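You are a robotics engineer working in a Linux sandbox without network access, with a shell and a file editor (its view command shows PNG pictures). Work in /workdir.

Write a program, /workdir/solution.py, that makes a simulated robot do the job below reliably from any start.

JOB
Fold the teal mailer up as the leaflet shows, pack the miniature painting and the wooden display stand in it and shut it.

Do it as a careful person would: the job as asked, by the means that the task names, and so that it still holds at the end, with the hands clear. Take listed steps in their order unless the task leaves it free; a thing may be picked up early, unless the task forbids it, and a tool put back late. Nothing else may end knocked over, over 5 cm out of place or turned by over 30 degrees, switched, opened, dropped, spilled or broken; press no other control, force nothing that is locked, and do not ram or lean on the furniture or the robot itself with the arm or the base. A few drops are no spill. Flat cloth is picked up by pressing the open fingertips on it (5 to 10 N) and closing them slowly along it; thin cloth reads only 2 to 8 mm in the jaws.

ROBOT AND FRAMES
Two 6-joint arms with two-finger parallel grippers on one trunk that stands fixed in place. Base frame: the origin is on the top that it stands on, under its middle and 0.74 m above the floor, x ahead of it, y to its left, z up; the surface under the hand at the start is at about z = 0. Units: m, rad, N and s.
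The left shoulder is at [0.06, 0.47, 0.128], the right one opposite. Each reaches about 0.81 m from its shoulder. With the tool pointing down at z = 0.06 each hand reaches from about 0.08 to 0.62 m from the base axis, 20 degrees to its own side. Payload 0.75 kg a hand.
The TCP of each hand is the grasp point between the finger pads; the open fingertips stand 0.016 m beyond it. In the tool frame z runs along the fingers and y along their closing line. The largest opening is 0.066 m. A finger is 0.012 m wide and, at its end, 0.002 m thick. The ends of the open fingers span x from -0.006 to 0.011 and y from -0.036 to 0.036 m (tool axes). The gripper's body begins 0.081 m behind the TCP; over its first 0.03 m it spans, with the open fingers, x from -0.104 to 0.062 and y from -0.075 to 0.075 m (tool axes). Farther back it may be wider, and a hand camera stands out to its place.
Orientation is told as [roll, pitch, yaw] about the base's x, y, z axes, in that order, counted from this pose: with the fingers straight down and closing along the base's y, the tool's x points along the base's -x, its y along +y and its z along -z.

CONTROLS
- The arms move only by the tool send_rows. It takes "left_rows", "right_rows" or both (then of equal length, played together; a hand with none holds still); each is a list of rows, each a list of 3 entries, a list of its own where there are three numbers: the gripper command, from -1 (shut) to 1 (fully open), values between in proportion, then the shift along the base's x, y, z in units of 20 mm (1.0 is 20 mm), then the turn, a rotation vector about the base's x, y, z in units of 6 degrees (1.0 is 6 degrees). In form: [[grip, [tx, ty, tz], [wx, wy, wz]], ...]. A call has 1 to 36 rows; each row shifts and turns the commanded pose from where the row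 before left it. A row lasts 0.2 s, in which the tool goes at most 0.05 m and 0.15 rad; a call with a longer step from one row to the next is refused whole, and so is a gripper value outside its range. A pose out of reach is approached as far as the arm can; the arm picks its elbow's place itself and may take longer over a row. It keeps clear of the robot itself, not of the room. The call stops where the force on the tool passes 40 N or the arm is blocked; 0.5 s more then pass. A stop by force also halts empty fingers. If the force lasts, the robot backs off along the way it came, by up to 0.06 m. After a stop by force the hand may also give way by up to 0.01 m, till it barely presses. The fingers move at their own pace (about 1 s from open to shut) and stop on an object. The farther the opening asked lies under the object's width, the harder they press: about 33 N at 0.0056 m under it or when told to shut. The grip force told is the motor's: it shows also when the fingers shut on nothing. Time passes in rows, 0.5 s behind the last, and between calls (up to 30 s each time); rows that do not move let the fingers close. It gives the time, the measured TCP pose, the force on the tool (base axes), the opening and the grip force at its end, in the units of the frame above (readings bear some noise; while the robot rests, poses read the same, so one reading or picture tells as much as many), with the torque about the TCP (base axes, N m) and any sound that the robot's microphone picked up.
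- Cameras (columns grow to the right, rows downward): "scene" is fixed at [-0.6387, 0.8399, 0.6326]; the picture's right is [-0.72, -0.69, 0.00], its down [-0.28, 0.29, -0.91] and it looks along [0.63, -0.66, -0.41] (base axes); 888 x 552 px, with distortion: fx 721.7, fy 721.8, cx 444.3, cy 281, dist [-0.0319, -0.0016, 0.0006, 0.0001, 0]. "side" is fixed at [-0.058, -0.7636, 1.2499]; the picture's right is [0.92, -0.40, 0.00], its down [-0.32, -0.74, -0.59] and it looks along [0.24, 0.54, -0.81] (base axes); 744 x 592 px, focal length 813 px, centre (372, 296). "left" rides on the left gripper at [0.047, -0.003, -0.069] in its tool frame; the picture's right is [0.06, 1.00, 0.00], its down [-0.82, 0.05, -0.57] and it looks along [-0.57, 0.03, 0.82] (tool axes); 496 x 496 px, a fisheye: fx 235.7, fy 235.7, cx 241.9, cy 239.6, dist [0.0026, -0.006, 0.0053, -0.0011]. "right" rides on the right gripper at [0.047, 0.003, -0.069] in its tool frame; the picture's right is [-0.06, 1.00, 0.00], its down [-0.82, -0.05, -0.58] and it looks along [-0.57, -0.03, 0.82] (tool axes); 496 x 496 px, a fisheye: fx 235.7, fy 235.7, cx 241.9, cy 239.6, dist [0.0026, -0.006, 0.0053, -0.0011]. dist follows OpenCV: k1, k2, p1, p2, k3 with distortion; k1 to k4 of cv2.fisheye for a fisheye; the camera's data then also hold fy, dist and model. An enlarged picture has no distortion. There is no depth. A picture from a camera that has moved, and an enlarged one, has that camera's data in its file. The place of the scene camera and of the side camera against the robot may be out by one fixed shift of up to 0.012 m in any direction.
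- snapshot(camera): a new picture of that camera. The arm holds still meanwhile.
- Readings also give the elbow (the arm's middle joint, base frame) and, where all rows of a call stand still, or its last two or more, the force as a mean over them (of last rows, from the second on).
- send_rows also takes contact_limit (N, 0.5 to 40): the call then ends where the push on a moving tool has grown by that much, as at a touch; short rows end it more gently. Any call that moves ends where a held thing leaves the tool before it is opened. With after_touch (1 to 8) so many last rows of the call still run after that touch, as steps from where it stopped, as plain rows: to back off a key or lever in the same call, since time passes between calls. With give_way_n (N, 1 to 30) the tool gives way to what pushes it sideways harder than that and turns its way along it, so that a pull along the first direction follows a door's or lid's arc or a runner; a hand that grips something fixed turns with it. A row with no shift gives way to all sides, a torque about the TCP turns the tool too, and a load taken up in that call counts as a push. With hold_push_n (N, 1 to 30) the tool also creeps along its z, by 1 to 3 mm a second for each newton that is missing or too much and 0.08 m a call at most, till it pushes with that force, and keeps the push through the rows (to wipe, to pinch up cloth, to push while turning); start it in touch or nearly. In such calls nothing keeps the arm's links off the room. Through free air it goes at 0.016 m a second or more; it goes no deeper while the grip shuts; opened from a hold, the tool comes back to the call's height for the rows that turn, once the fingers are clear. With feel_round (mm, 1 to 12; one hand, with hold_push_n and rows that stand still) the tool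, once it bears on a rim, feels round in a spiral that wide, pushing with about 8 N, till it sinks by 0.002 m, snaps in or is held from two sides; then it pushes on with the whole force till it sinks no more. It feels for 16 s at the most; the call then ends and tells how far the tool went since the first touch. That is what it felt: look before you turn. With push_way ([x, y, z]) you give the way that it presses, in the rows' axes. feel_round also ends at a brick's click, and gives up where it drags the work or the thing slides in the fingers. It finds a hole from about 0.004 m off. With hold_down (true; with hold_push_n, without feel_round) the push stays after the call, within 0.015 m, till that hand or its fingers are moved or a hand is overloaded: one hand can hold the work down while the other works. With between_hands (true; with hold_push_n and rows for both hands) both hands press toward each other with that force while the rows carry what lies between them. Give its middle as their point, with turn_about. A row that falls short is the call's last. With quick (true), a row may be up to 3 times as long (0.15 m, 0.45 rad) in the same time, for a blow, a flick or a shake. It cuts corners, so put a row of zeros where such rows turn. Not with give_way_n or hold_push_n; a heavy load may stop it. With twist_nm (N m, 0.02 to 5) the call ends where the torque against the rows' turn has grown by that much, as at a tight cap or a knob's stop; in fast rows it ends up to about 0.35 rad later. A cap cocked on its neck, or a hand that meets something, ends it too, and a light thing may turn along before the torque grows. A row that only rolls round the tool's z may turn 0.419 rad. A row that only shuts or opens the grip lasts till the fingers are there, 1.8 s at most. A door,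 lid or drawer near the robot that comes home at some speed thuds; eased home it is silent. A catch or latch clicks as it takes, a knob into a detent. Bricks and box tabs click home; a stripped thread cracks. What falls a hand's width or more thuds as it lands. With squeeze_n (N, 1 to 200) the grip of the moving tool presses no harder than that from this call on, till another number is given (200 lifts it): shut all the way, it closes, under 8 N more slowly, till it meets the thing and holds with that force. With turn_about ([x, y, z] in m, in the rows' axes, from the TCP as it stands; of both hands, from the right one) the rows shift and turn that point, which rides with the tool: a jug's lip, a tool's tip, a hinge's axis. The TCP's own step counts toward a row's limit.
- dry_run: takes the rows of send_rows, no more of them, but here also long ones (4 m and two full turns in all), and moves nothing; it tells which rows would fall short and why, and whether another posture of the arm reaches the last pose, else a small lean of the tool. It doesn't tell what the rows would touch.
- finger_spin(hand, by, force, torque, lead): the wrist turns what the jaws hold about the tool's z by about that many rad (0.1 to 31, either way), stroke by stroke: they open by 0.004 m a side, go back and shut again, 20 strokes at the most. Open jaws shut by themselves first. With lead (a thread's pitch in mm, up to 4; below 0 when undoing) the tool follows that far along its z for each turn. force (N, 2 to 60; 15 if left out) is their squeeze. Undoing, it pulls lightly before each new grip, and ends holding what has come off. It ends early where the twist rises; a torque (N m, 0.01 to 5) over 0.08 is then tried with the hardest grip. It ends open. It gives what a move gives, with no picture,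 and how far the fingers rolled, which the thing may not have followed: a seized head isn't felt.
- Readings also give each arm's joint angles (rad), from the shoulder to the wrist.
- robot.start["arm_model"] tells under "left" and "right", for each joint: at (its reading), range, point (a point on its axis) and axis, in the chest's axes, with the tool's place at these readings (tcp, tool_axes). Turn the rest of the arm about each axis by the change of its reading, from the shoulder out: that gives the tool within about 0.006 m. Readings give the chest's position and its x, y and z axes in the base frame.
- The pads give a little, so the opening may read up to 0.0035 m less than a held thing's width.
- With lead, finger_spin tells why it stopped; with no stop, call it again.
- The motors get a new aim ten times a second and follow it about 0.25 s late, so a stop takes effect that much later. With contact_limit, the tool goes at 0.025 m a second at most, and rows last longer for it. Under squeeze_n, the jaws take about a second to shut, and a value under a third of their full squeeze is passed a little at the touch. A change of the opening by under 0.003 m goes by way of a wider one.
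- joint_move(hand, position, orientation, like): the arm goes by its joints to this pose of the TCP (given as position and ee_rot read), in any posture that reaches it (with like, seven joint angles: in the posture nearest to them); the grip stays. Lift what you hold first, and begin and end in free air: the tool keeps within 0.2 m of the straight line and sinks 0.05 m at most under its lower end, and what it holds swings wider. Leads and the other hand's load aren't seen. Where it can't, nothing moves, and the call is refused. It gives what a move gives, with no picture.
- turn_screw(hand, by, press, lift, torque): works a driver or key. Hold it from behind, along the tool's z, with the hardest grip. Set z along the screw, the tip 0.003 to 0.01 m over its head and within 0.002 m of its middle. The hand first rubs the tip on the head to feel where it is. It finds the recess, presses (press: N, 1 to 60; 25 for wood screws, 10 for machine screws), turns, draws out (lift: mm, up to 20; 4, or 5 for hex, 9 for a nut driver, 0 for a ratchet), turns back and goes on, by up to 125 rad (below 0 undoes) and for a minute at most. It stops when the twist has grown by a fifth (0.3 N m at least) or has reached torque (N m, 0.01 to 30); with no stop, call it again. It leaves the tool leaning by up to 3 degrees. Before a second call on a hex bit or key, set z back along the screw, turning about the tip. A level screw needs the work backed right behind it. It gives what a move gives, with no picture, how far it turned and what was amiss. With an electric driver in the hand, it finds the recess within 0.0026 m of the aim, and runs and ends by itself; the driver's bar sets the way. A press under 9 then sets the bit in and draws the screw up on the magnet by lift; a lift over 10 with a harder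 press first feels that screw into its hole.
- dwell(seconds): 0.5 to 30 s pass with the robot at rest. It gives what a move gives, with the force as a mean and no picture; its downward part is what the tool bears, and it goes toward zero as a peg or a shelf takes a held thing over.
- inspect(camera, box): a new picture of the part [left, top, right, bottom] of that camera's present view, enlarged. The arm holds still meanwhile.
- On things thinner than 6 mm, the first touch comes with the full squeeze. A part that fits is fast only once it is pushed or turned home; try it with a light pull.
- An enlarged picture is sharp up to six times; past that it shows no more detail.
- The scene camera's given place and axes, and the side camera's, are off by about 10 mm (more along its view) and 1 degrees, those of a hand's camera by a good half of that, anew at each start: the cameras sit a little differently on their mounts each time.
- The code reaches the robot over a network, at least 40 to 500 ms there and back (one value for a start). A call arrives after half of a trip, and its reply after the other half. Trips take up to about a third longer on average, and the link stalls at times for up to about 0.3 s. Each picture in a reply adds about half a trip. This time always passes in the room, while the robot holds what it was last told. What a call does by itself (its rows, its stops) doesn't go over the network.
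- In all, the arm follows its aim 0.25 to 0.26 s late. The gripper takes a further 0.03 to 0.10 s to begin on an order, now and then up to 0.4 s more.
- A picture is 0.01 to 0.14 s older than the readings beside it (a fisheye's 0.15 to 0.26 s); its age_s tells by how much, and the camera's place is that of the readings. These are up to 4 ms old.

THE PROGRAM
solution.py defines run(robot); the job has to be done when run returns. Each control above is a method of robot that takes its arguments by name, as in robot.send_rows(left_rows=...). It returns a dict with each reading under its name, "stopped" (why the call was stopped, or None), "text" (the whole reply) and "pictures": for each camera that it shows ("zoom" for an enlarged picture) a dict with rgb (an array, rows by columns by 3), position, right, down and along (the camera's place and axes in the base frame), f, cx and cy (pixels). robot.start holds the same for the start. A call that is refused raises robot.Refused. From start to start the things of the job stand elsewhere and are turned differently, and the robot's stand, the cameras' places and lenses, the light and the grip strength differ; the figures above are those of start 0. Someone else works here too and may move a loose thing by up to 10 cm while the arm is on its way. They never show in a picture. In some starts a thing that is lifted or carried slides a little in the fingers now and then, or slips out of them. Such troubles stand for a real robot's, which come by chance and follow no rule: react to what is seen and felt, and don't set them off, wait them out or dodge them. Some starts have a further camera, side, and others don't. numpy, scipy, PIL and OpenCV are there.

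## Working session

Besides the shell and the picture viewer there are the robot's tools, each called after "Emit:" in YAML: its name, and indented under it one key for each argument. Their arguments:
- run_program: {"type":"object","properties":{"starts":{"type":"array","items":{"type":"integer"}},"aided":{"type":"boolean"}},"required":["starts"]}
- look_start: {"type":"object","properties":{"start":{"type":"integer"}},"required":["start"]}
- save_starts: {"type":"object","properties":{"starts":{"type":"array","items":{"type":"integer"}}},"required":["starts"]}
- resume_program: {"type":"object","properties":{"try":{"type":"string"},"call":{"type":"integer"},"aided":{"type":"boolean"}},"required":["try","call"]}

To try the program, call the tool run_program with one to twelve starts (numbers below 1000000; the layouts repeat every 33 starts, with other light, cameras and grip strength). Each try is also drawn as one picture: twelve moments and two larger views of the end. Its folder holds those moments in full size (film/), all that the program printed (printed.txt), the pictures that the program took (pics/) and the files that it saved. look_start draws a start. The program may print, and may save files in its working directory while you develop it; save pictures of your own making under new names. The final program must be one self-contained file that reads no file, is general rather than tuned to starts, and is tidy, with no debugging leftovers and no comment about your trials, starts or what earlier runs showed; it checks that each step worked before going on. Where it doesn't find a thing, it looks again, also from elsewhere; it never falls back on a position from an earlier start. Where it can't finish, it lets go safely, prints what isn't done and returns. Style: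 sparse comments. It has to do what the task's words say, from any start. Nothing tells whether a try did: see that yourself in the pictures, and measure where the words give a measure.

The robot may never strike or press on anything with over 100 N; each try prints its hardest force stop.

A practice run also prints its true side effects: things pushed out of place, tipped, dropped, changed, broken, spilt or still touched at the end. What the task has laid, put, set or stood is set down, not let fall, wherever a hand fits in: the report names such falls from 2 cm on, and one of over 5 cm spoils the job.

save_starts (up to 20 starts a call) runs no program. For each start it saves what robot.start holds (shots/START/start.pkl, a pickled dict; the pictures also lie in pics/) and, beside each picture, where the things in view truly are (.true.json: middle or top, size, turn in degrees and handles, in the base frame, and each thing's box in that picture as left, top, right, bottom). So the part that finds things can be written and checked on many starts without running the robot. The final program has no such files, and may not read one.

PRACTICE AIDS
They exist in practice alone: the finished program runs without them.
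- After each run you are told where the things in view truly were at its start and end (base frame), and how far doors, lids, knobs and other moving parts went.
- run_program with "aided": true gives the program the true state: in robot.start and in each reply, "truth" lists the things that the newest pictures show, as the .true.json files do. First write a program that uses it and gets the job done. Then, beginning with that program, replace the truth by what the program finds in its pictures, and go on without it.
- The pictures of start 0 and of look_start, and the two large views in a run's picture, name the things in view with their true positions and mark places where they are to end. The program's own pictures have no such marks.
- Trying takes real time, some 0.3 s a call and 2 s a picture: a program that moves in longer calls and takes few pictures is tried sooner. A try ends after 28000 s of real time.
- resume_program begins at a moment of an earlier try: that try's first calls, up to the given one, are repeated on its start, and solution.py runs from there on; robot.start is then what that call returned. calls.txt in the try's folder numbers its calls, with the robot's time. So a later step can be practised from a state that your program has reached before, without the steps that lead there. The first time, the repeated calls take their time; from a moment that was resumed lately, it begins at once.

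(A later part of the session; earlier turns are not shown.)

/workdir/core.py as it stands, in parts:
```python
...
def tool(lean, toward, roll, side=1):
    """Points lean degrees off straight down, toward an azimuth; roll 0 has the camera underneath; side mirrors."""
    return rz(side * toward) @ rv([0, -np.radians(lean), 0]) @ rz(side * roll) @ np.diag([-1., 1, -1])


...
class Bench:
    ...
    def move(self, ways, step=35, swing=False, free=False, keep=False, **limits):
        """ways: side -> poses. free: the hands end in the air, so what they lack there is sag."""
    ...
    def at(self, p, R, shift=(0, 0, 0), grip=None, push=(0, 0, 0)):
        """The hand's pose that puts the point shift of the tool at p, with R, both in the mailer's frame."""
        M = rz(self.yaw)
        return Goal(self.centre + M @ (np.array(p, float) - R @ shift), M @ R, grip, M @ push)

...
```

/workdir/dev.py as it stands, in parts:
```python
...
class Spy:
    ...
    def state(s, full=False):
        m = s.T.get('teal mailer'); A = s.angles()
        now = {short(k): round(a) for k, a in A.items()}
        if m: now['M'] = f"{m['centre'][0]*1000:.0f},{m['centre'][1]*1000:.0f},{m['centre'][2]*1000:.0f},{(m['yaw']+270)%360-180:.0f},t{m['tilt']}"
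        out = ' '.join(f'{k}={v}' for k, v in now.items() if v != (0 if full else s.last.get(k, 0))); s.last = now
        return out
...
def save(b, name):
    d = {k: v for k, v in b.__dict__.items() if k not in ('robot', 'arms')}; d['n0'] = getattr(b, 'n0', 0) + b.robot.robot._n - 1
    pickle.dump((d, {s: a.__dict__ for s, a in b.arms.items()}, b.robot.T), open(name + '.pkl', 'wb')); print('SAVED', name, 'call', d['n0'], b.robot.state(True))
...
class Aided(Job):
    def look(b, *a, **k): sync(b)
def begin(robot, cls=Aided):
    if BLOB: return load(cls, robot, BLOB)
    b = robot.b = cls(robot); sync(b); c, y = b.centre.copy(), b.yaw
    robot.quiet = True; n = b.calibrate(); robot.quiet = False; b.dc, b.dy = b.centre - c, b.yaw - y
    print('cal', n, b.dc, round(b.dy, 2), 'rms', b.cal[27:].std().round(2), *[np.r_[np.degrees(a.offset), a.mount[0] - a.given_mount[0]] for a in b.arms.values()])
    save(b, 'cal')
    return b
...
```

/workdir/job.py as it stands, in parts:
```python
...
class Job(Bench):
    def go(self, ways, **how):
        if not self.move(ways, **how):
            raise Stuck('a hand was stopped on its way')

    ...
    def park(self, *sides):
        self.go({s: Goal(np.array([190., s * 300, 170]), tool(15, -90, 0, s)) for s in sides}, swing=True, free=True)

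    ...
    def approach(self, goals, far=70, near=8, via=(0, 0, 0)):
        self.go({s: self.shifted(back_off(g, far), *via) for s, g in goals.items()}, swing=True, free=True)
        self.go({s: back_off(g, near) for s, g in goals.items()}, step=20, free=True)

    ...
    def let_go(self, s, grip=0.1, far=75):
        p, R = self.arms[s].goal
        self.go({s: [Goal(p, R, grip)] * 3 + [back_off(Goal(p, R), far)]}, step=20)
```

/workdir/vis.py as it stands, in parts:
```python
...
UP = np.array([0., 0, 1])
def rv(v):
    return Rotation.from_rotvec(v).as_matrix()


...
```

```bash
cd /workdir && cat job.py && cat dev.py && cat mk.py && cat last.sh
```

```text
from core import *

U, V = np.eye(3)[:2]
KEPT = 0.57


def back_off(goal, far, grip=None):
    return Goal(goal.p - far * goal.R[:, 2], goal.R, goal.grip if grip is None else grip)


class Job(Bench):
    def go(self, ways, **how):
        if not self.move(ways, **how):
            raise Stuck('a hand was stopped on its way')

    def wait(self, seconds):
        self.take(self.robot.dwell(seconds=seconds))

    def park(self, *sides):
        self.go({s: Goal(np.array([190., s * 300, 170]), tool(15, -90, 0, s)) for s in sides}, swing=True, free=True)

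    def shifted(self, goal, *by):
        return goal._replace(p=goal.p + rz(self.yaw) @ by)

    def approach(self, goals, far=70, near=8, via=(0, 0, 0)):
        self.go({s: self.shifted(back_off(g, far), *via) for s, g in goals.items()}, swing=True, free=True)
        self.go({s: back_off(g, near) for s, g in goals.items()}, step=20, free=True)

    def leave(self, *sides, far=70):
        self.go({s: [Goal(*self.arms[s].goal), back_off(Goal(*self.arms[s].goal), far)] for s in sides}, step=20)

    def hold(self, places, force=25):
        """Presses the base down with shut fingers; places: side -> (u, v, R)."""
        goals = {s: self.at((u, v, 3 + 5.5 * abs(R[2, 0]) + 2.5 * abs(R[2, 1])), R, grip=-1) for s, (u, v, R) in places.items()}
        self.approach(goals)
        self.go({s: [g, g._replace(push=-force * UP)] for s, g in goals.items()}, step=4)

    def on(self, name, angles, u, v, R, force=0, width=0, off=0):
        """The goal that has a fingertip push on the outer face of a panel."""
        Q, t = fold({**self.angles, **angles})[name][:2]
        n = Q[:, 2]
        off += 5.5 * abs(n @ R[:, 0]) + (0 if width else 2.5 * abs(n @ R[:, 1]))
        return self.at(Q @ (u, v, -off) + t, R, finger(R, -n, width), width / 33 - 1, force * n)

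    def pry(self, side, name, along, squeeze, camera):
        """Lifts a flat panel between one fingertip at its cut edge and the other on the card behind its crease."""
        arm, (_, hinge, way, outline) = self.arms[side], PANELS[name]
        way, length = np.array([*way, 0]), (np.subtract(outline, hinge) @ way).max()
        width = min(66, length + 4)
        pivot = np.array([*hinge, 3.5]) + along * (V if way[0] else U) + way * (length - width - 2)

        def goal(tilt, push=0, out=0, grip=None):
            R = axes(way * sn(tilt) - UP * cs(tilt), camera)
            p = pivot + out * way + UP * max(0, -width * sn(tilt) - 3)
            return self.at(p, R, finger(R, -way, width), grip, -push * UP)
        self.approach({side: goal(-5.5, 0, 7, width / 33 - 1)}, 50, 5)
        idle = arm.moment
        self.go({side: [goal(-5.5, 0, 7), goal(-5.5, 6, 7)]}, step=3)
        pivot[2] += (arm.pose[0] - arm.goal[0])[2]
        self.go({side: [goal(-5.5, 0, 7), goal(-5.5, 1)]}, step=3)
        self.go({side: goal(-5, 20)})
        for tilt in np.arange(-4.4, 1, 0.6):
            self.go({side: goal(tilt, 22)})
            if (arm.moment - idle) @ rz(self.yaw) @ np.cross(way, UP) < -0.35:
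                break
        print('tilt', tilt)
        self.go({side: goal(tilt, 22, grip=(length - 9) / 33 - 1)}, squeeze_n=squeeze)
        width = arm.width + 3
        self.go({side: [goal(a, 22) for a in np.linspace(tilt + 3, 43, 8)]}, step=3)
        self.wait(2)
        free = goal(43, grip=1)
        self.go({side: [free] * 3}, squeeze_n=200)
        self.go({side: Goal(free.p + 50 * UP, goal(20).R)}, step=12)
        self.angles[name] = 20

    def swing_lid(self, held, seconds):
        """Takes the left wing between the fingers and swings the lid and the back wall up by it."""
        wing, start = ('wing', 1), self.angles.get('back', 0)

        def goal(back, flap, r, force=0):
            R = rv([0, np.radians(6 - 0.47 * back), 0]) @ tool(46, -112, 90)
            return self.on(wing, {'back': back, wing: flap}, 205, 97 + r, R, force, 24 + back / 8)
        self.approach({1: goal(start, 10, 62)}, near=0)
        self.go({1: [goal(start, 18, 42), goal(start, 30, 28, 1)]
                 + [goal(a, 36, 25, 2 + a / 60) for a in np.linspace(start + 5, held + 2, 8)]}, step=8)
        self.wait(seconds)
        self.angles['back'] = end = KEPT * held - 5
        self.go({1: [goal(a, 20, 30) for a in np.linspace(held, end, 4)] + [goal(end, 10, 70)]}, step=12)
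        self.leave(1)

    def lift_lid(self):
        self.pry(1, ('wing', 1), 205, 13, -U)
        self.park(1)
        self.look()
        self.hold({-1: (max(-25, 140 - self.centre[0]), 0, tool(8, 90, 0))})
        self.swing_lid(72, 3)
        self.leave(-1)
        self.park(1, -1)

    def drag(self, centre, yaw):
        places = {s: (10, s * 70, tool(35, -90, 0, s)) for s in HANDS}
        self.hold(places, 7)
        way, ways = unit(centre - self.centre), {s: [] for s in HANDS}
        poses = np.linspace([*self.centre, self.yaw], [*centre, yaw], 7)[1:]
        for *self.centre, self.yaw in poses:
            for s, (u, v, R) in places.items():
                ways[s].append(self.at((u, v, 6), R)._replace(push=2 * way - 7 * UP))
        self.centre = np.array(centre)
        self.go(ways, step=10)
        self.leave(1, -1)
        self.park(1, -1)

    def fold_back_wall(self, held=132):
        self.hold({-1: (-46, -19, tool(48, 23, -94))}, 28)
        self.swing_lid(held, 8)
        self.leave(-1)
        self.park(1, -1)

    def fold_front_wall(self, held=149):
        self.hold({-1: (24, -30, tool(17, 80, 105))})

        def goal(a, force, r=54):
            k = np.clip((a - 90) / 60, 0, 1)
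            return self.on('front', {'front': a}, -66.5 - r, 68, tool(50 - 20 * k, -45 - 15 * k, 8 - 12 * k), force)
        start = self.angles['front']
        self.approach({1: goal(7, 0, 85)}, 50, 0)
        self.go({1: [goal(8, 0, 58)] + [goal(a, min(9, 2 + (a - start) / 8)) for a in np.linspace(start, 133, 10)]}, step=7)
        self.go({1: [goal(a, 9 + (a - 133) * 0.7) for a in np.linspace(133, held, 4)]}, step=4)
        self.settle({1: goal(held, 20)})
        self.wait(8)
        self.angles['front'] = KEPT * held
        self.go({1: [goal(a, max(0, (a - KEPT * held) / 5)) for a in np.linspace(held, KEPT * held - 10, 5)]}, step=10)
        self.leave(1, -1)
        self.park(1, -1)

    def fold_ears(self, s, held=134):
        self.hold({-s: (-5, -10 * s, tool(16, 90, 90, s))}, 20)
        for name, end, poses in ((('backear', s), 1, [(53, -103, 5), (54, -78, 20)]), (('frontear', s), -1, [(41, -90, 5), (40, -100, 5)])):
            def goal(a, force, off=0):
                R = tool(*np.add(poses[0], np.subtract(poses[1], poses[0]) * max(a, 0) / 140), s)
                return self.on(name, {name: a}, end * 102, s * 155, R, force, off=off)
            start = self.angles.get(name, 0)
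            self.approach({s: goal(start, 0, 12)}, near=0)
            self.go({s: [goal(a, min(2.5, (a - start) / 15)) for a in np.linspace(start, held, 10)]}, step=9)
            self.settle({s: goal(held, 2.5)})
            self.wait(6)
            self.angles[name] = KEPT * held
            self.go({s: [goal(a, 0) for a in np.linspace(held, KEPT * held - 15, 4)]}, step=12)
            self.leave(s, far=80)
        self.leave(-s)
        self.park(1, -1)

    def straddle(self, s, outer, top, inner, r, lean, force=0, gap=0, off=0):
        """One fingertip on the inner wall's outer face, r from its crease, and the other outside the outer wall."""
        Q, t = fold({('outer', s): outer, ('top', s): top, ('inner', s): inner})['inner', s][:2]
        p, R = Q @ (-1, s * (178 + r), -off) + t, rv([0, -0.05, 0]) @ tool(lean, -90, -90, s)
        width = np.clip((110 + gap + 58 * cs(outer) - s * p[1]) / cs(lean), 0, 62)
        return self.at(p, R, finger(R, -s * V, width + 4 * (top + inner < 85)), width / 33 - 1, force * Q[:, 2])

    def raise_side(self, s):
        def goal(v, z, inward=0, up=0):
            return self.at((0, s * v, z), tool(48, -90, 0, s), grip=-1, push=(0, -s * inward, up))
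        self.approach({s: goal(252, 7)}, 50, 0)
        self.go({s: [goal(228, 7), goal(220, 38, 0, 1), goal(196, 62, 1, 1), goal(175, 42, 2, 1), goal(164, 40, 2, 2),
                     goal(147, 54, 2, 1), goal(131, 57, 2)]}, step=7)
        self.wait(5)
        self.go({s: [goal(150, 52, 1), goal(175, 42), goal(225, 75)]}, step=14)

    def pin_ear(self, s):
        """Pinches a back ear and presses it onto the base, which stands the back wall upright."""
        name = ('backear', s)

        def goal(a, e, grip, push=0):
            Q, t = fold({'back': a, name: e})[name][:2]
            n, R = Q[:, 2], tool(22, 0, 180)
            R = axes(R[:, 2] - n * (n @ R[:, 2]), R[:, 0] - n * (n @ R[:, 0]))
            return self.at(Q @ (94, s * 147, HALF) + t, R, (0, 0, 0), grip, -push * UP)
        a, e = self.angles['back'], self.angles[name]
        self.approach({s: goal(a, e, 0.1)}, 75, 0)
        self.go({s: goal(a, e, -1)})
        self.go({s: [goal(k, e, -1, 4) for k in np.linspace(a, 92, 4)[1:]] + [goal(92, e, -1, 20)]}, step=4)

    def let_go(self, s, grip=0.1, far=75):
        p, R = self.arms[s].goal
        self.go({s: [Goal(p, R, grip)] * 3 + [back_off(Goal(p, R), far)]}, step=20)
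import sys, pickle
np.set_printoptions(precision=1, suppress=True, linewidth=200)
SH = {'front wall': 'front', 'back wall': 'back', 'lid': 'lid', 'tuck flap': 'tuck'}
for _s, _n in HANDS.items():
    for _a, _b in {'front ear': 'frontear', 'back ear': 'backear', 'outer wall': 'outer', 'wall top': 'top', 'inner wall': 'inner', 'lid wing': 'wing'}.items():
        SH[_n + ' ' + _a] = (_b, _s)
def short(k):
    return {'front': 'F', 'back': 'B', 'lid': 'Lid', 'tuck': 'T'}[k] if isinstance(k, str) else 'lr'[k[1] < 0] + {'frontear': 'fe', 'backear': 'be', 'outer': 'o', 'top': 't', 'inner': 'i', 'wing': 'w'}[k[0]]
class Spy:
    def __init__(s, robot):
        s.robot, s.start, s.Refused, s.T, s.last, s.b, s.quiet = robot, robot.start, robot.Refused, {}, {}, None, False
        s.note(robot.start)
    def note(s, r):
        s.T.update({t['name']: t for t in r.get('truth', [])}); s.time = r.get('time')
    def angles(s):
        return {v: s.T['teal mailer ' + k]['now'] for k, v in SH.items() if 'teal mailer ' + k in s.T}
    def state(s, full=False):
        m = s.T.get('teal mailer'); A = s.angles()
        now = {short(k): round(a) for k, a in A.items()}
        if m: now['M'] = f"{m['centre'][0]*1000:.0f},{m['centre'][1]*1000:.0f},{m['centre'][2]*1000:.0f},{(m['yaw']+270)%360-180:.0f},t{m['tilt']}"
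        out = ' '.join(f'{k}={v}' for k, v in now.items() if v != (0 if full else s.last.get(k, 0))); s.last = now
        return out
    def __getattr__(s, name):
        def call(**k):
            r = getattr(s.robot, name)(**k); s.note(r)
            if name == 'send_rows' and (not s.quiet or r['stopped'] or 'out of reach' in r['text']):
                b = s.b; out = ''
                for side, h in HANDS.items():
                    if h + '_rows' in k:
                        a = b.arms[side]; a.read(r); M = rz(b.yaw)
                        out += f" {h[0].upper()}{b.local(*a.pose)[0].round().astype(int)} e{((a.pose[0]-a.goal[0])@M).round().astype(int)} F{(a.force@M).round().astype(int)} w{a.width:.0f}".replace('  ', ' ').replace('[ ', '[').replace('  ', ' ')
                snd = [l for l in r['text'].split('\n') if 'sound' in l.lower() or 'click' in l.lower() or 'short' in l.lower()]
                print(f"{s.robot._n - 1}{out} {s.state()}", (r['stopped'] or '')[:75], *[l[:150] for l in snd])
            elif not s.quiet:
                st = s.state()
                if st: print(s.robot._n - 1, name, st)
            return r
        return call
def sync(b, pose=True):
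    m = b.robot.T['teal mailer']; b.angles = b.robot.angles()
    if pose: b.centre = np.array([*m['centre'][:2], 0]) * 1000 + getattr(b, 'dc', 0); b.yaw = (m['yaw'] + 270) % 360 - 180 + getattr(b, 'dy', 0)
def save(b, name):
    d = {k: v for k, v in b.__dict__.items() if k not in ('robot', 'arms')}; d['n0'] = getattr(b, 'n0', 0) + b.robot.robot._n - 1
    pickle.dump((d, {s: a.__dict__ for s, a in b.arms.items()}, b.robot.T), open(name + '.pkl', 'wb')); print('SAVED', name, 'call', d['n0'], b.robot.state(True))
def load(cls, robot, blob):
    import base64
    d, arms, T = pickle.loads(base64.b64decode(blob)); b = cls.__new__(cls); b.__dict__.update(d); b.robot = robot; b.arms = {}; robot.b = b
    robot.T = {**T, **robot.T}; b.n0 = N0; b.carrying = False
    for s, a in arms.items():
        b.arms[s] = Arm.__new__(Arm); b.arms[s].push = np.zeros(3); b.arms[s].extra = np.zeros(3); b.arms[s].__dict__.update(a)
    return b
class Aided(Job):
    def look(b, *a, **k): sync(b)
def begin(robot, cls=Aided):
    if BLOB: return load(cls, robot, BLOB)
    b = robot.b = cls(robot); sync(b); c, y = b.centre.copy(), b.yaw
    robot.quiet = True; n = b.calibrate(); robot.quiet = False; b.dc, b.dy = b.centre - c, b.yaw - y
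    print('cal', n, b.dc, round(b.dy, 2), 'rms', b.cal[27:].std().round(2), *[np.r_[np.degrees(a.offset), a.mount[0] - a.given_mount[0]] for a in b.arms.values()])
    save(b, 'cal')
    return b
def run(robot):
    so = sys.stdout; sys.stdout = open('log.txt', 'w')
    try: main(Spy(robot))
    except Exception:
        import traceback; print(*traceback.format_exc().split('\n')[-8:], sep='\n')
    finally: sys.stdout.close(); sys.stdout = so
import sys,re,base64,os
parts=[f for f in ('vis.py','tips.py','core.py','job.py') if os.path.exists(f)]+['dev.py',sys.argv[1]]
src=''.join(re.sub(r'(?m)^from (vis|tips|core|job) import \*\n','',open(f).read())+'\n' for f in parts)
blob=base64.b64encode(open(sys.argv[2],'rb').read()).decode() if len(sys.argv)>2 else ''
open('solution.py','w').write(src+f'BLOB={blob!r}\nN0={sys.argv[3] if blob else 0}\n')
compile(src,'s','exec')
D=$(ls -d runs/* | tail -1); cut -c1-${1:-150} $D/log.txt
```

```bash
cd /workdir && cat vis.py && cat tips.py && cat t18.py && cat t17.py
```

```text
import cv2
import numpy as np
from scipy.ndimage import map_coordinates
from scipy.spatial.transform import Rotation

UP = np.array([0., 0, 1])


def rv(v):
    return Rotation.from_rotvec(v).as_matrix()


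def lg(R):
    return Rotation.from_matrix(R).as_rotvec()


def unit(v):
    v = np.asarray(v, float)
    return v / np.linalg.norm(v)


def sn(d):
    return np.sin(np.radians(d))


def cs(d):
    return np.cos(np.radians(d))


def rz(d):
    return rv(UP * np.radians(d))


def die_line():
    """name: (parent, hinge point, way away from the hinge, outline) in mm; u runs to the lid, v to the left."""
    def both(half):
        return half + [(u, -v) for u, v in half[::-1]]

    def ends(half):
        return half + [(-u, v) for u, v in half[::-1]]
    notch = [(-130 + 10 * sn(a), 10 * cs(a)) for a in (0, 25, 50, 75)]
    corner = [(293.5 + 22 * sn(a), 70.5 + 22 * cs(a)) for a in (0, 22.5, 45, 67.5, 90)]
    slots = [(66.5, 108.3), (-66.5, 108.3)]
    P = {'base': (None, (0, 0), (1, 0), both(slots)),
         'front': ('base', (-66.5, 0), (-1, 0), both([(-66.5, 105), (-130, 105)] + notch)),
         'back': ('base', (66.5, 0), (1, 0), both([(66.5, 105), (129.5, 105)])),
         'lid': ('back', (129.5, 0), (1, 0), both([(129.5, 97), (259.1, 97)])),
         'tuck': ('lid', (259.1, 0), (1, 0), both([(259.1, 92.5)] + corner))}
    ear = [(69, 105), (69, 163), (72.6, 168), (111, 168), (124.2, 143.5), (126.5, 105)]
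    wing = [(131.7, 97), (133, 105), (137, 114), (145.2, 124), (158, 133.9), (171, 141.8), (187, 151),
            (233.3, 151), (252, 97)]
    for s in (1, -1):
        side = {'frontear': ('front', 105, [(-u, v) for u, v in ear]), 'backear': ('back', 105, ear),
                'wing': ('lid', 97, wing), 'outer': ('base', 108.3, ends([(67.5, 108.3), (67.5, 171.3)])),
                'top': (('outer', s), 171.3, ends([(63.5, 171.3), (63.5, 178)])),
                'inner': (('top', s), 178, ends([(63.5, 178), (60.5, 240)]))}
        for name, (parent, v0, outline) in side.items():
            P[name, s] = (parent, (0, s * v0), (0, s), [(u, s * v) for u, v in outline])
    return P


PANELS = die_line()
SLOTS = [[(a * 21, b * 100), (a * 48.5, b * 100), (a * 48.5, b * 104.5), (a * 21, b * 104.5)]
         for a in (1, -1) for b in (1, -1)]
HALF = 1.5


def inside(poly, pts):
    a = np.asarray(poly, float)
    b = np.roll(a, -1, 0)
    x, y = pts[:, :1], pts[:, 1:2]
    cross = (a[:, 1] > y) != (b[:, 1] > y)
    at = a[:, 0] + (y - a[:, 1]) * (b[:, 0] - a[:, 0]) / (b[:, 1] - a[:, 1] + 1e-12)
    return (cross & (x < at)).sum(1) % 2 == 1


def cut_edges():
    """Points on each panel's cut edges, with the direction that leads off the panel."""
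    out = {}
    for name, (parent, _, _, outline) in PANELS.items():
        joined = [P[3] for n, P in PANELS.items() if n == parent or P[0] == name]
        pts, off = [], []
        for loop in [outline] + (SLOTS if name == 'base' else []):
            for a, b in zip(np.array(loop, float), np.roll(loop, -1, 0)):
                L = np.linalg.norm(b - a)
                if L < 3.9:
                    continue
                n = max(1, int(L / 4))
                p = a + (b - a) * ((np.arange(n) + 0.5) / n)[:, None]
                d = np.array([b[1] - a[1], a[0] - b[0]]) / L
                if inside(loop, p[:1] + 0.2 * d)[0] == (loop is outline):
                    d = -d
                free = ~np.any([inside(j, p + 0.3 * d) for j in joined], 0)
                pts += list(p[free])
                off += [d] * free.sum()
        out[name] = (np.c_[pts, np.full(len(pts), HALF)], np.c_[off, np.zeros(len(off))])
    return out


EDGES = cut_edges()


def fold(angles):
    """Each panel's placement (R, t) and its hinge (point, axis) in the mailer's frame."""
    out = {}
    for name, (parent, at, way, _) in PANELS.items():
        R, t = out[parent][:2] if parent else (np.eye(3), np.zeros(3))
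        at, axis = np.array([*at, HALF]), np.cross([*way, 0], UP)
        Q = R @ rv(axis * np.radians(angles.get(name, 0)))
        out[name] = (Q, R @ at + t - Q @ at, R @ at + t, R @ axis)
    return out


def chain(name):
    return [name] + chain(PANELS[name][0]) if name else []


class View:
    def __init__(self, pic):
        self.pic = pic
        self.R = Rotation.from_matrix(np.array([pic['right'], pic['down'], pic['along']]).T).as_matrix()
        self.p = 1000 * np.array(pic['position'], float)
        self.f = np.array([pic['f'], pic.get('fy', pic['f'])])
        self.c = np.array([pic['cx'], pic['cy']])
        self.k = np.zeros(5) if pic.get('dist') is None else np.array(pic['dist'], float)
        self.fisheye = pic.get('model') == 'fisheye'
        self.rgb = cv2.GaussianBlur(pic['rgb'].astype(np.float32), (0, 0), 0.6)
        r, g, b = np.moveaxis(self.rgb, 2, 0)
        self.light = self.rgb.max(2)
        pale = (self.rgb.min(2) > 0.62 * self.light) & (self.light > 90) & (g < 1.25 * r)
        self.white = np.median(self.rgb[pale] / g[pale, None], 0) if pale.sum() > 500 else np.ones(3)
        self.teal = g - r / self.white[0]
        self.card = (self.teal > 0.25 * self.light + 3) & (b < 1.7 * g * self.white[2])
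        dark = ((self.light < 75) & ~self.card).astype(np.uint8)
        self.robot = cv2.dilate(cv2.morphologyEx(dark, cv2.MORPH_OPEN, np.ones((9, 9))), np.ones((7, 7))) > 0

    def project(self, X):
        k = self.k
        if self.fisheye:
            r = np.hypot(X[:, 0], X[:, 1]) + 1e-9
            th = np.arctan2(r, X[:, 2])
            xy = X[:, :2] * (th * np.polyval([*k[3::-1], 1], th ** 2) / r)[:, None]
        else:
            xy = X[:, :2] / np.maximum(X[:, 2:], 1)
            xy = xy * np.polyval([k[1], k[0], 1], np.minimum((xy ** 2).sum(1), 2))[:, None]
        return xy * self.f + self.c

    def rays(self, px):
        xy = (np.asarray(px, float) - self.c) / self.f
        d = np.linalg.norm(xy, axis=1) + 1e-9
        r = d.copy()
        for _ in range(6):
            r = d / np.polyval([*self.k[(3 if self.fisheye else 1)::-1], 1], r ** 2)
        th = r if self.fisheye else np.arctan(r)
        return np.c_[xy * (np.sin(th) / d)[:, None], np.cos(th)]

    def sample(self, image, px):
        return map_coordinates(image, [px[..., 1], px[..., 0]], order=1, mode='constant', output=np.float32)


def hits(placed, eye, X):
    """For the sight lines from the eye through X: where (as a share of the way) each meets each panel."""
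    out = np.full((len(placed), len(X)), np.inf)
    for i, (name, (R, t, _, _)) in enumerate(placed.items()):
        e, x = (eye - t) @ R, (X - t) @ R
        s = (HALF + HALF * np.sign(e[2] - HALF) - e[2]) / (x[:, 2] - e[2] + 1e-9)
        hit = (s > 0) & inside(PANELS[name][3], (e + (x - e) * s[:, None])[:, :2])
        out[i, hit] = s[hit]
    return out


def visible_edges(view, R, p, placed):
    """The cut edges that the camera (R, p in the mailer's frame) should see as the end of a teal face."""
    flat, X, off, owner, faces = [], [], [], [], []
    for i, (name, (Q, t, _, _)) in enumerate(placed.items()):
        pts, d = EDGES[name]
        e = (p - t) @ Q
        q = pts + UP * HALF * np.sign(e[2] - HALF)
        sight = (e - q) / np.linalg.norm(e - q, axis=1)[:, None]
        keep = np.abs(sight[:, 2]) > 0.15
        flat += [q[keep]]
        X += [q[keep] @ Q.T + t]
        off += [d[keep] @ Q.T]
        faces += [(sight * d).sum(1)[keep]]
        owner += [i] * keep.sum()
    flat, X, off, faces, owner = *map(np.concatenate, (flat, X, off, faces)), np.array(owner)
    dist = np.linalg.norm(X - p, axis=1)
    inner, outer = hits(placed, p, X - 2 * off), hits(placed, p, X + 3 * off)
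    inner[owner, np.arange(len(X))] = outer[owner, np.arange(len(X))] = np.inf
    keep = (np.minimum(inner.min(0), outer.min(0)) > 1 - 1 / dist) & (((X - p) @ R)[:, 2] > 0.3 * dist)
    keep &= np.isinf(outer.min(0)) | (faces * 3 * view.f[0] / dist > 1.2)
    along = np.cross(np.array([Q[:, 2] for Q, *_ in placed.values()])[owner], off)
    return flat[keep], owner[keep], off[keep], along[keep]


def find_edges(view, px, normal, reach):
    """Along each normal: how far off the teal face ends, and whether such an end was found."""
    s = np.arange(-reach - 3, reach + 3.1, 0.5)
    at = px[:, None] + normal[:, None] * s[:, None]
    teal, light = view.sample(view.teal, at), view.sample(view.light, at)
    drop = teal[:, :-4] - teal[:, 4:]
    face = np.roll(teal > 0.25 * light + 3, 1, 1)[:, :-4]
    good = face & (drop > 0.2 * teal[:, :-4] + 2)
    good &= view.sample(view.robot, at)[:, 2:-2] == 0
    good[:, 1:-1] &= (drop[:, 1:-1] >= drop[:, :-2]) & (drop[:, 1:-1] >= drop[:, 2:])
    good[:, [0, -1]] = False
    s = s[2:-2]
    j = np.clip(np.where(good, np.minimum(drop, 25) / (1 + (2 * s / reach) ** 2), 0).argmax(1), 1, len(s) - 2)
    i = np.arange(len(px))
    a, b, c = drop[i, j - 1], drop[i, j], drop[i, j + 1]
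    return s[j] + 0.25 * np.clip((a - c) / np.minimum(a - 2 * b + c, -1e-6), -1, 1), good[i, j]


def fit(view, R, p, angles, spread, shift=6., turn=3., reaches=(24, 16, 10, 6, 4, 3), dbg=None):
    """Fits the camera's pose in the mailer's frame and the hinges named in spread to one picture."""
    names, free = list(PANELS), list(spread)
    moves = np.array([[h in chain(n) for h in free] for n in names], float).reshape(len(names), -1)
    prior = np.diag(1 / np.r_[[shift] * 3, [np.radians(turn)] * 3, np.radians(list(spread.values()))] ** 2)
    x, angles = np.zeros(6 + len(free)), dict(angles)

    def edge_points():
        return np.einsum('nij,nj->ni', np.array([P[0] for P in placed.values()])[owner], flat) + \
            np.array([P[1] for P in placed.values()])[owner]
    placed = fold(angles)
    for reach in reaches:
        flat, owner, off, along = visible_edges(view, R, p, placed)
        X = edge_points()
        px = view.project((X - p) @ R)
        tangent = view.project((X + along - p) @ R) - px
        normal = tangent[:, ::-1] * [1, -1] / (np.linalg.norm(tangent, axis=1)[:, None] + 1e-9)
        normal *= np.sign(((view.project((X + off - p) @ R) - px) * normal).sum(1))[:, None]
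        shown = (view.sample(view.robot, px) == 0) & (view.sample(view.light, px) > 0)
        d, found = find_edges(view, px, normal, reach)
        target, found = (px * normal).sum(1) + d, found & shown
        for _ in range(4):
            X = edge_points()
            C = (X - p) @ R
            now = view.project(C)
            miss = target - (now * normal).sum(1)
            G = np.stack([((view.project(C + 0.1 * e) - now) * normal).sum(1) / 0.1 for e in np.eye(3)], 1) @ R.T
            J = np.c_[-G, np.cross(G, X - p), moves[owner] * np.array(
                [(np.cross(placed[h][3], X - placed[h][2]) * G).sum(1) for h in free]).reshape(len(free), len(X)).T]
            scale = max(0.6, reach / 5)
            w = found / (1 + (miss / scale) ** 2) / (2.5 * scale) ** 2
            H = J.T @ (J * w[:, None]) + prior
            step = np.linalg.solve(H, J.T @ (w * miss) - prior @ x)
            x += step
            R, p = rv(step[3:6]) @ R, p + step[:3]
            for h, a in zip(free, step[6:]):
                angles[h] = angles.get(h, 0) + np.degrees(a)
            placed = fold(angles)
    match = found & (np.abs(miss) < 1.2)
    if dbg is not None:
        dbg.update(px=now, match=match, shown=shown, found=found, miss=miss, flat=flat, owner=owner, normal=normal, G=G, off=off)
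    cov = np.linalg.inv(H)
    return dict(R=R, p=p, angles=angles, matched=match.sum(), shown=shown.sum(), cov=cov,
                sigma=dict(zip(free, np.degrees(np.sqrt(np.diag(cov)[6:])))))
from vis import *
def tip_corners(views):
    """The two corners of each open fingertip in a hand camera's pictures: left pair, then right pair."""
    light = np.percentile([v.light for v in views], 80, axis=0).astype(np.float32)
    x0, y0 = (views[0].c - [200, 130]).astype(int)
    fine = cv2.resize(light[y0:y0 + 220, x0:x0 + 400], None, fx=4, fy=4, interpolation=cv2.INTER_CUBIC)
    level = (np.percentile(fine, 15) + cv2.dilate(fine, np.ones((25, 25)))) / 2
    dark = cv2.morphologyEx((fine < np.minimum(level, 100)).astype(np.uint8), cv2.MORPH_OPEN, np.ones((5, 5)))
    out = []
    for side, half in ((1, dark[:, :800]), (-1, dark[:, :799:-1])):
        loops = cv2.findContours(np.ascontiguousarray(half), cv2.RETR_EXTERNAL, cv2.CHAIN_APPROX_NONE)[0]
        c = max(loops, key=cv2.contourArea)[:, 0].astype(float)
        c = np.roll(c, -np.argmax(c @ [0.8, -1]), 0)
        dist = np.linalg.norm(c - c[0], axis=1) / 4
        lines = []
        for way, near, far in ((1, 4, 22), (-1, 4, 14), (-1, 28, 46)):
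            d = dist[::way]
            q = c[::way][np.argmax(d > near):np.argmax(d > far)]
            n = np.linalg.svd(q - q.mean(0), full_matrices=False)[2][1]
            lines.append([*n, -n @ q.mean(0)])
        for a, b in zip(lines, lines[1:]):
            x, y, w = np.cross(a, b)
            out.append([x0 - 0.375 + (x / w if side > 0 else 1599 - x / w) / 4, y0 - 0.375 + y / w / 4])
    return np.array(out)
def main(robot):
    b = begin(robot); b.look(); print(robot.state(True)); s = 1
    def say():
        x = [l for l in b.said.split('\n') if not re.match(r'(left|right|chest|time)', l)]
        if x: print('  SAID', x)
    last = b.at((-1, 105, 42), rv([0, -0.05, 0]) @ tool(0, -90, -90), grip=-1, push=-2 * UP)
    R = tool(74, 58, 10)
    def r(z, f=0): return b.at((-57, 102.5, z), R, grip=-1, push=-f * UP)
    b.approach({-1: r(84)}, 50, 0)
    b.go({-1: r(74, 4)}, step=3)
    b.go({s: [last._replace(grip=14 / 33 - 1)] * 4})
    b.move({-1: r(70, 30)}, step=3); say()
    b.said = robot.dwell(seconds=6)['text']; say()
    for k in range(3):
        b.go({s: [last] * 5}, squeeze_n=200); say()
        b.said = robot.dwell(seconds=2)['text']; say()
        b.move({-1: r(69.5 - k * 0.7, 30 + k)}, step=3); say()
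    b.go({-1: r(85)}, step=4); say(); b.leave(-1)
    b.go({s: [last._replace(grip=-0.1)] * 4})
def main(robot):
    b = begin(robot); b.look(); print(robot.state(True))
    b.hold({-1: (24, -30, tool(17, 80, 105))})
    def goal(a, force, r=54):
        k = np.clip((a - 90) / 60, 0, 1)
        return b.on('front', {'front': a}, -66.5 - r, 68, tool(50 - 20 * k, -45 - 15 * k, 8 - 12 * k), force)
    b.approach({1: goal(60, 0)}, 50, 0)
    b.go({1: [goal(a, min(9, (a - 70) / 6)) for a in np.linspace(70, 133, 7)]}, step=7)
    for a in (138, 142, 146, 149, 152):
        b.go({1: goal(a, 9 + (a - 133) * 0.7)}, step=4)
    b.settle({1: goal(152, 22)}); b.wait(8)
    b.go({1: [goal(a, max(0, (a - 85) / 5)) for a in np.linspace(150, 72, 5)]}, step=10)
    b.leave(1, -1); b.park(1, -1); b.look(); save(b, 'front'); robot.quiet = True
    for s in HANDS: b.pry(s, ('inner', s), 0, 15, U); b.park(s); b.look()
    save(b, 'inner')
    b.fold_ears(1); b.look(); print(robot.state()); b.fold_ears(-1); b.look(); save(b, 'ears')
```

```bash
cd /workdir && ls runs | tail -8 && ls runs/047_start23 && cat runs/047_start23/log.txt | cut -c1-160 | tail -22; cat t16.py
```

```text
044_start23
045_start23
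046_start23
047_start23
048_start23
049_start23
050_start23
051_start23
calls.txt
film
film.png
log.txt
pinch.pkl
printed.txt
solution.py
F=81 B=65 lfe=79 lbe=78 lo=42 lt=1 li=23 lw=21 rfe=78 rbe=78 ri=20 M=242,5,2,3,t0
8 L[1 103 47] e[2 0 5] F[1 -6 6] w16 B=89 lfe=90 lbe=90 lo=90 lt=30 li=127 lw=91 ro=1 M=245,5,2,2,t0 
9 L[1 106 46] e[2 1 6] F[0 1 10] w10 lt=48 li=124 lw=88 rfe=77 
10 R[-6 -117 96] e[-1 1 -1] F[1 1 -2] w36 F=82 lt=55 li=123 
11 R[-69 -302 171] e[1 0 1] F[2 1 0] w36 F=83 B=90 Lid=-9 lt=58 li=121 lw=87 M=245,4,2,2,t0 
SAVED pinch call 205 F=83 B=90 Lid=-9 lfe=90 lbe=90 lo=90 lt=58 li=121 lw=87 rfe=77 rbe=78 ro=1 ri=20 M=245,4,2,2,t0
12 R[-83 63 95] e[-2 1 -3] F[-1 -4 1] w0 Lid=-8 lt=60 li=120 lw=88 M=250,5,2,4,t0 
13 R[-53 101 84] e[2 -2 0] F[-1 -5 2] w0  
14 R[-53 103 74] e[2 0 -1] F[1 -3 1] w0  
15 R[-53 103 72] e[2 0 -2] F[1 2 6] w0  
16 R[-53 103 72] e[2 0 -1] F[0 0 13] w0  
17 R[-53 103 72] e[2 0 0] F[0 1 19] w0  
18 R[-53 103 72] e[2 0 1] F[2 6 24] w0 li=119 
19 R[-54 104 85] e[1 1 0] F[1 -1 -3] w0 lt=61 
20 R[-92 48 105] e[-1 2 1] F[1 4 -2] w0 rw=58 
21 L[-2 106 44] e[2 1 4] F[0 -2 0] w30 B=83 lfe=89 lbe=89 lo=88 lt=46 li=100 lw=92 M=248,9,2,4,t0 
def roll(b, s):
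    g = lambda *a, **k: b.straddle(s, *a, **k)
    b.approach({s: g(40, 2, 22, 50, 15, 0, 60, 18)}, 10, 0, (0, 20 * s, 0))
    for way in ([g(42, 3, 23, 52, 15, 1, 60), g(60, 5, 29, 52, 15, 2, 60), g(78, 8, 36, 52, 18, 2, 60)], [g(87, 14, 52, 48, 20, 2, 10)],
                [g(88, 15, 55, 30, 20, 2, 5), g(88, 15, 55, 14, 20, 4, 4)], [g(89, 35, 53, 14, 20, 8, 3)], [g(90, 55, 51, 15, 20, 9, 2)], [g(90, 75, 50, 16, 18, 9)], [g(90, 92, 50, 18, 15, 9)],
                [g(90, 95, 58, 28, 8, 6)], [g(90, 92, 70, 40, 3, 5)], [g(90, 90, 82, 48, 0, 4)], [g(90, 90, 90, 50, 0, 4)]):
        b.go({s: way}, step=5)
    save(b, 'rolled')
    last = b.arms[s].goal
    b.go({s: [Goal(*last, -1, -5 * UP)] * 3}); print(b.said[-500:])
    b.wait(2); b.let_go(-s)
    b.go({s: [g(90, 90, 90, 50, 0, 0, 3, 3), g(90, 85, 70, 48, 0, 0, 6, 3), g(90, 70, 50, 48, 5, 0, 10, 3), g(90, 50, 30, 48, 10, 0, 15, 6)]}, step=10); b.leave(s)
def main(robot):
    b = begin(robot); b.look(); print(robot.state(True)); s = 1
    b.pin_ear(-s); b.look(); roll(b, s)
```

```bash
cd /workdir && cut -c1-150 runs/045_start23/log.txt | tail -22; echo; cut -c1-150 runs/051_start23/log.txt | tail -22; echo;  cut -c1-150 runs/050_start23/log.txt | tail -22
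```

```text
14 L[-7 102 42] e[3 3 4] F[-1 1 4] w22 lt=17 li=134 
15 L[-6 100 34] e[4 1 7] F[-2 3 7] w23 F=84 lt=21 
16 L[-5 103 26] e[5 1 9] F[1 -2 1] w17 lt=44 li=124 stopped in row 2 (left hand): the held thing left the tool; the commanded p
17 L[-5 105 23] e[5 0 9] F[-1 5 16] w10 lt=54 M=246,4,2,2,t0 
SAVED rolled call 211 F=84 B=88 lfe=90 lbe=90 lo=90 lt=54 li=124 lw=90 rfe=78 rbe=78 ro=1 ri=20 M=246,4,2,2,t0
18 L[-5 106 22] e[5 1 7] F[1 4 9] w8 F=85 lt=58 li=121 
n: [0.2694, -0.1162, 0.0354]
right_ee_rot: [0.04, 0.379, -2.911]
right_force: [0.7, 1.0, 1.0]
right_mean force: [0.42, 1.02, 0.68]
right_moment: [-0.07, -0.04, -0.01]
right_gripper_width: 0.0017
right_grasp_force: 32.8
right_joint angles: [1.196, 0.253, 0.0, 1.974, -0.482, 0.785, -1.848]
right_elbow: [0.1084, -0.3451, 0.4039]
left joints allow a turn about the tool's z of: [1.396, -4.538]
chest position: [0.0, 0.0001, 0.1281]
chest axes: [[1.0, 0.0, 0.0001], [0.0, 1.0, 0.0], [-0.0001, 0.0, 1.0]]
19 dwell lt=59 li=120
20 R[ 1 -116 106] e[5 2 8] F[1 1 -3] w36  
21 L[-7 87 85] e[1 -2 6] F[1 -5 0] w66 F=84 lfe=84 lbe=78 lo=57 lt=21 li=79 rbe=77 ro=2 rt=1 ri=21 M=235,-20,24,4,t15 
22 L[-25 99 150] e[1 -3 4] F[0 0 -3] w62 B=67 Lid=-7 lfe=83 lo=51 li=76 ro=0 M=228,-29,2,-1,t0 

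F=83 B=90 Lid=-9 lfe=90 lbe=90 lo=90 lt=58 li=121 lw=87 rfe=77 rbe=78 ro=1 ri=20 M=245,4,2,2,t0
1 R[-86 62 95] e[-3 1 -2] F[-1 -4 2] w0 Lid=-8 lt=60 li=120 lw=88 M=250,6,2,4,t0 
2 R[-54 101 84] e[3 -2 0] F[-1 -3 2] w0  
3 R[-56 102 72] e[1 0 -2] F[0 -2 5] w0  
4 L[-1 104 47] e[0 -1 5] F[-1 2 0] w14 B=83 lt=54 li=112 lw=90 M=250,4,2,4,t0 
5 R[-57 103 71] e[0 0 1] F[1 0 30] w0 lo=89 lt=70 li=98 
6 dwell F=84 B=84 lt=80 li=88
7 L[0 104 47] e[1 -1 5] F[-1 2 0] w13 lt=79 li=90 lw=89 M=249,4,2,4,t0 
8 dwell lt=78 li=91
9 R[-56 102 70] e[1 0 0] F[1 -1 31] w0  
10 L[0 104 47] e[1 -1 5] F[-1 2 0] w12 M=249,3,2,4,t0 
11 dwell li=92
12 R[-56 102 70] e[1 0 1] F[1 1 31] w0  
13 L[0 104 47] e[1 -1 5] F[-1 1 0] w12 lt=77 M=249,3,2,3,t0 
14 dwell li=93
15 R[-56 102 70] e[1 0 2] F[-1 -2 33] w0  
16 R[-57 104 85] e[0 1 0] F[0 -1 -4] w0 lo=90 lt=68 li=112 lw=87 rbe=77 M=248,1,2,3,t0 
17 R[-94 49 105] e[-1 3 1] F[0 5 -2] w0  
18 L[0 103 48] e[1 -2 6] F[0 -1 1] w30 B=83 lfe=89 lbe=89 lo=88 lt=57 li=90 lw=89 M=247,3,2,2,t0 

2 R[-55 101 84] e[2 -1 0] F[-1 -3 2] w0  
3 R[-57 102 72] e[0 0 -2] F[0 -1 5] w0  
4 L[-1 104 48] e[0 -1 6] F[0 2 1] w14 B=83 Lid=-8 lt=54 li=112 lw=90 M=250,4,2,4,t0 
5 R[-58 103 72] e[-1 1 -1] F[0 0 16] w0 lo=89 lt=60 li=107 
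6 R[-57 102 71] e[0 0 0] F[1 2 24] w0 lt=68 li=99 
7 R[-57 102 71] e[0 0 1] F[0 0 29] w0 lt=71 li=96 
8 dwell F=84 B=84 lt=80 li=88
9 R[-57 102 70] e[0 -1 0] F[1 1 31] w0 li=87 
10 L[0 104 48] e[1 -1 6] F[-1 1 0] w14 lt=81 
11 dwell lt=82 li=86
12 L[0 104 48] e[1 -1 6] F[-1 1 -1] w14 lfe=89 M=249,4,2,4,t0 
13 R[-57 102 70] e[0 0 1] F[0 -1 33] w0 lbe=89 M=249,3,2,4,t0 
14 L[0 104 48] e[1 -1 6] F[-1 1 -1] w14 lw=89 
15 dwell li=85 M=249,3,2,3,t0
16 L[0 103 48] e[1 -2 6] F[0 1 -1] w14  
17 R[-57 102 70] e[0 0 2] F[-1 0 33] w0 lt=83 lw=90 
18 L[0 104 48] e[1 -1 6] F[0 2 -1] w14 lw=89 M=248,3,2,3,t0 
19 dwell li=84
20 L[0 104 48] e[1 -1 6] F[-1 1 0] w13 lt=82 li=86 
21 R[-58 103 85] e[-1 1 0] F[0 0 -4] w0 lfe=90 lbe=91 lo=90 lt=74 li=96 lw=88 
22 R[-94 47 106] e[-2 2 2] F[0 5 -3] w0 lbe=90 lt=68 li=112 lw=87 rbe=77 M=248,1,2,3,t0 
23 L[1 103 49] e[2 -2 7] F[1 -2 2] w30 B=83 lfe=89 lbe=89 lo=87 lt=59 li=85 lw=89 M=247,3,2,2,t0 
```

```bash
cd /workdir && cat > t20.py <<'EOF'
def main(robot):
    b = begin(robot); b.look(); print(robot.state(True)); s = 1
    def say():
        x = [l for l in b.said.split('\n') if not re.match(r'(left|right|chest|time)', l)]
        if x: print('  SAID', x)
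    last = b.at((-1, 105, 16), rv([0, -0.05, 0]) @ tool(0, -90, -90), grip=-1, push=-2 * UP)
    b.go({s: [last] * 3})
    b.let_go(-1); b.park(-1); b.look()
    R = tool(74, 58, 10)
    def r(z, f=0): return b.at((-57, 102.5, z), R, grip=-1, push=-f * UP)
    b.approach({-1: r(84)}, 50, 0)
    b.go({-1: r(74, 4)}, step=3)
    save(b, 'over')
    b.go({s: [last._replace(grip=12 / 33 - 1)] * 4})
    b.move({-1: r(70, 30)}, step=3); say()
    b.said = robot.dwell(seconds=6)['text']; say()
    for k in range(2):
        b.go({s: [last] * 5}, squeeze_n=200); say()
        b.said = robot.dwell(seconds=2)['text']; say()
        b.go({s: [last._replace(grip=11 / 33 - 1)] * 4}); say()
        b.said = robot.dwell(seconds=4)['text']; say()
    b.go({-1: r(85)}, step=4); say()
    b.go({s: [last._replace(grip=-0.1)] * 4})
EOF
python3 mk.py t20.py runs/045_start23/rolled.pkl 211
```

```text
(no output)
```

Emit:
resume_program:
  try: "045_start23"
  call: 211
  aided: true

```text
start 23: the program ran to its end; ended at 512 s after 5 calls; force stops 1, the hardest at 46 N; side effects: mailer left dust is still touched; mailer left side is still touched; mailer left inner is still touched; picture: runs/052_start23/film.png
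truly, at the start (base frame, m): teal mailer middle [0.217, 0.042, 0.002], turned -84.0 degrees; miniature painting middle [0.35, 0.441, 0.008], turned 47.0 degrees; teal mailer inside top [0.221, 0.042, 0.003], turned -84.0 degrees; wooden display stand middle [0.066, -0.298, 0.008], turned -8.0 degrees; teal mailer right back ear middle [0.326, -0.083, 0.002], turned to 0.0 degrees (shut 90.0, open 0.0); teal mailer right lid wing middle [0.423, -0.059, 0.002], turned to 0.0 degrees (shut 90.0, open 0.0); teal mailer right outer wall middle [0.23, -0.098, 0.002], turned to 0.0 degrees (shut 90.0, open 0.0); teal mailer right wall top middle [0.233, -0.132, 0.002], turned to 0.0 degrees (shut 90.0, open 0.0); teal mailer back wall middle [0.314, 0.051, 0.002], turned to -0.0 degrees (shut 90.0, open 0.0); teal mailer right inner wall middle [0.237, -0.166, 0.002], turned to 0.0 degrees (shut 90.0, open 0.0); orange colour block middle [0.338, -0.24, 0.008], turned -7.0 degrees; teal mailer lid middle [0.41, 0.06, 0.002], turned to -0.0 degrees (shut 90.0, open 0.0); teal mailer right front ear middle [0.133, -0.102, 0.002], turned to -0.0 degrees (shut 90.0, open 0.0); teal mailer left back ear middle [0.3, 0.185, 0.002], turned to 0.0 degrees (shut 90.0, open 0.0); teal mailer tuck flap middle [0.503, 0.069, 0.002], turned to -0.0 degrees (shut 90.0, open 0.0); teal mailer left outer wall middle [0.203, 0.181, 0.002], turned to 0.0 degrees (shut 90.0, open 0.0)
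truly, at the end (base frame, m): teal mailer middle [0.264, 0.015, 0.002], turned -90.0 degrees; miniature painting middle [0.35, 0.441, 0.008], turned 47.0 degrees; teal mailer inside top [0.268, 0.015, 0.003], turned -90.0 degrees; wooden display stand middle [0.066, -0.298, 0.008], turned -8.0 degrees; teal mailer left outer wall middle [0.264, 0.123, 0.033], turned to 90.4 degrees (shut 90.0, open 0.0); teal mailer left inner wall middle [0.264, 0.117, 0.037], turned to 119.8 degrees (shut 90.0, open 0.0); teal mailer left front ear middle [0.225, 0.12, 0.034], turned to 90.0 degrees (shut 90.0, open 0.0); teal mailer left wall top middle [0.264, 0.12, 0.066], turned to 59.8 degrees (shut 90.0, open 0.0); teal mailer left back ear middle [0.301, 0.12, 0.032], turned to 89.9 degrees (shut 90.0, open 0.0); teal mailer front wall middle [0.194, 0.015, 0.033], turned to 84.8 degrees (shut 90.0, open 0.0); teal mailer lid middle [0.339, 0.014, 0.129], turned to -6.5 degrees (shut 90.0, open 0.0); teal mailer left lid wing middle [0.317, 0.111, 0.134], turned to 90.5 degrees (shut 90.0, open 0.0); teal mailer back wall middle [0.331, 0.015, 0.033], turned to 89.2 degrees (shut 90.0, open 0.0); teal mailer right front ear middle [0.223, -0.096, 0.034], turned to 77.3 degrees (shut 90.0, open 0.0); teal mailer tuck flap middle [0.351, 0.014, 0.221], turned to 0.2 degrees (shut 90.0, open 0.0); teal mailer right back ear middle [0.3, -0.097, 0.032], turned to 77.6 degrees (shut 90.0, open 0.0)
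truly, parts that move: teal mailer right back ear turns from 90 (shut) to 0 (open) degrees: 0 at the start, 0 to 78 on the way, 77.6 at the end; teal mailer right lid wing turns from 90 (shut) to 0 (open) degrees: 0 at the start, 0 to 0.6 on the way, 0.6 at the end; teal mailer right outer wall turns from 90 (shut) to 0 (open) degrees: 0 at the start, 0 to 0.5 on the way, 0.1 at the end; teal mailer right wall top turns from 90 (shut) to 0 (open) degrees: 0 at the start, -0.1 to 0 on the way, -0.1 at the end; teal mailer back wall turns from 90 (shut) to 0 (open) degrees: -0 at the start, -0 to 89.3 on the way, 89.2 at the end; teal mailer right inner wall turns from 90 (shut) to 0 (open) degrees: 0 at the start, 0 to 20.3 on the way, 20.3 at the end; teal mailer lid turns from 90 (shut) to 0 (open) degrees: -0 at the start, -7.6 to -0 on the way, -6.5 at the end; teal mailer right front ear turns from 90 (shut) to 0 (open) degrees: -0 at the start, -0 to 77.4 on the way, 77.3 at the end
```

```bash
cd /workdir && sh last.sh 200
```

```text
F=85 B=89 lfe=90 lbe=90 lo=90 lt=54 li=124 lw=90 rfe=77 rbe=78 ri=20 M=246,5,2,2,t0
1 L[-11 106 21] e[-10 1 5] F[0 0 0] w10 lt=52 li=125 M=245,6,2,2,t0 stopped in row 1 (left hand): the held thing left the tool; the commanded p
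2 L[-2 105 20] e[-1 0 4] F[-3 6 2] w8 lt=58 li=121 M=253,4,2,0,t0 
3 R[ 0 -115 106] e[4 4 8] F[0 0 -2] w36 lt=59 M=256,2,3,1,t1 
4 R[-62 -300 179] e[5 4 9] F[2 2 1] w36 Lid=-8 M=257,2,3,2,t1 
5 R[-23 36 114] e[59 -26 16] F[1 1 0] w0 Lid=-6 lt=60 li=120 lw=91 rw=1 M=264,15,2,0,t0 stopped in row 24 (right hand): the force on the tool passed its limit at 4
    ~~~~~~~~~~^^^^^^^^^^^^^^^^^^^^
  File "solution.py", line 570, in approach
    self.go({s: self.shifted(back_off(g, far), *via) for s, g in goals.items()}, swing=True, free=True)
    ~~~~~~~^^^^^^^^^^^^^^^^^^^^^^^^^^^^^^^^^^^^^^^^^^^^^^^^^^^^^^^^^^^^^^^^^^^^^^^^^^^^^^^^^^^^^^^^^^^^
  File "solution.py", line 558, in go
    raise Stuck('a hand was stopped on its way')
<run_path>.Stuck: a hand was stopped on its way
```

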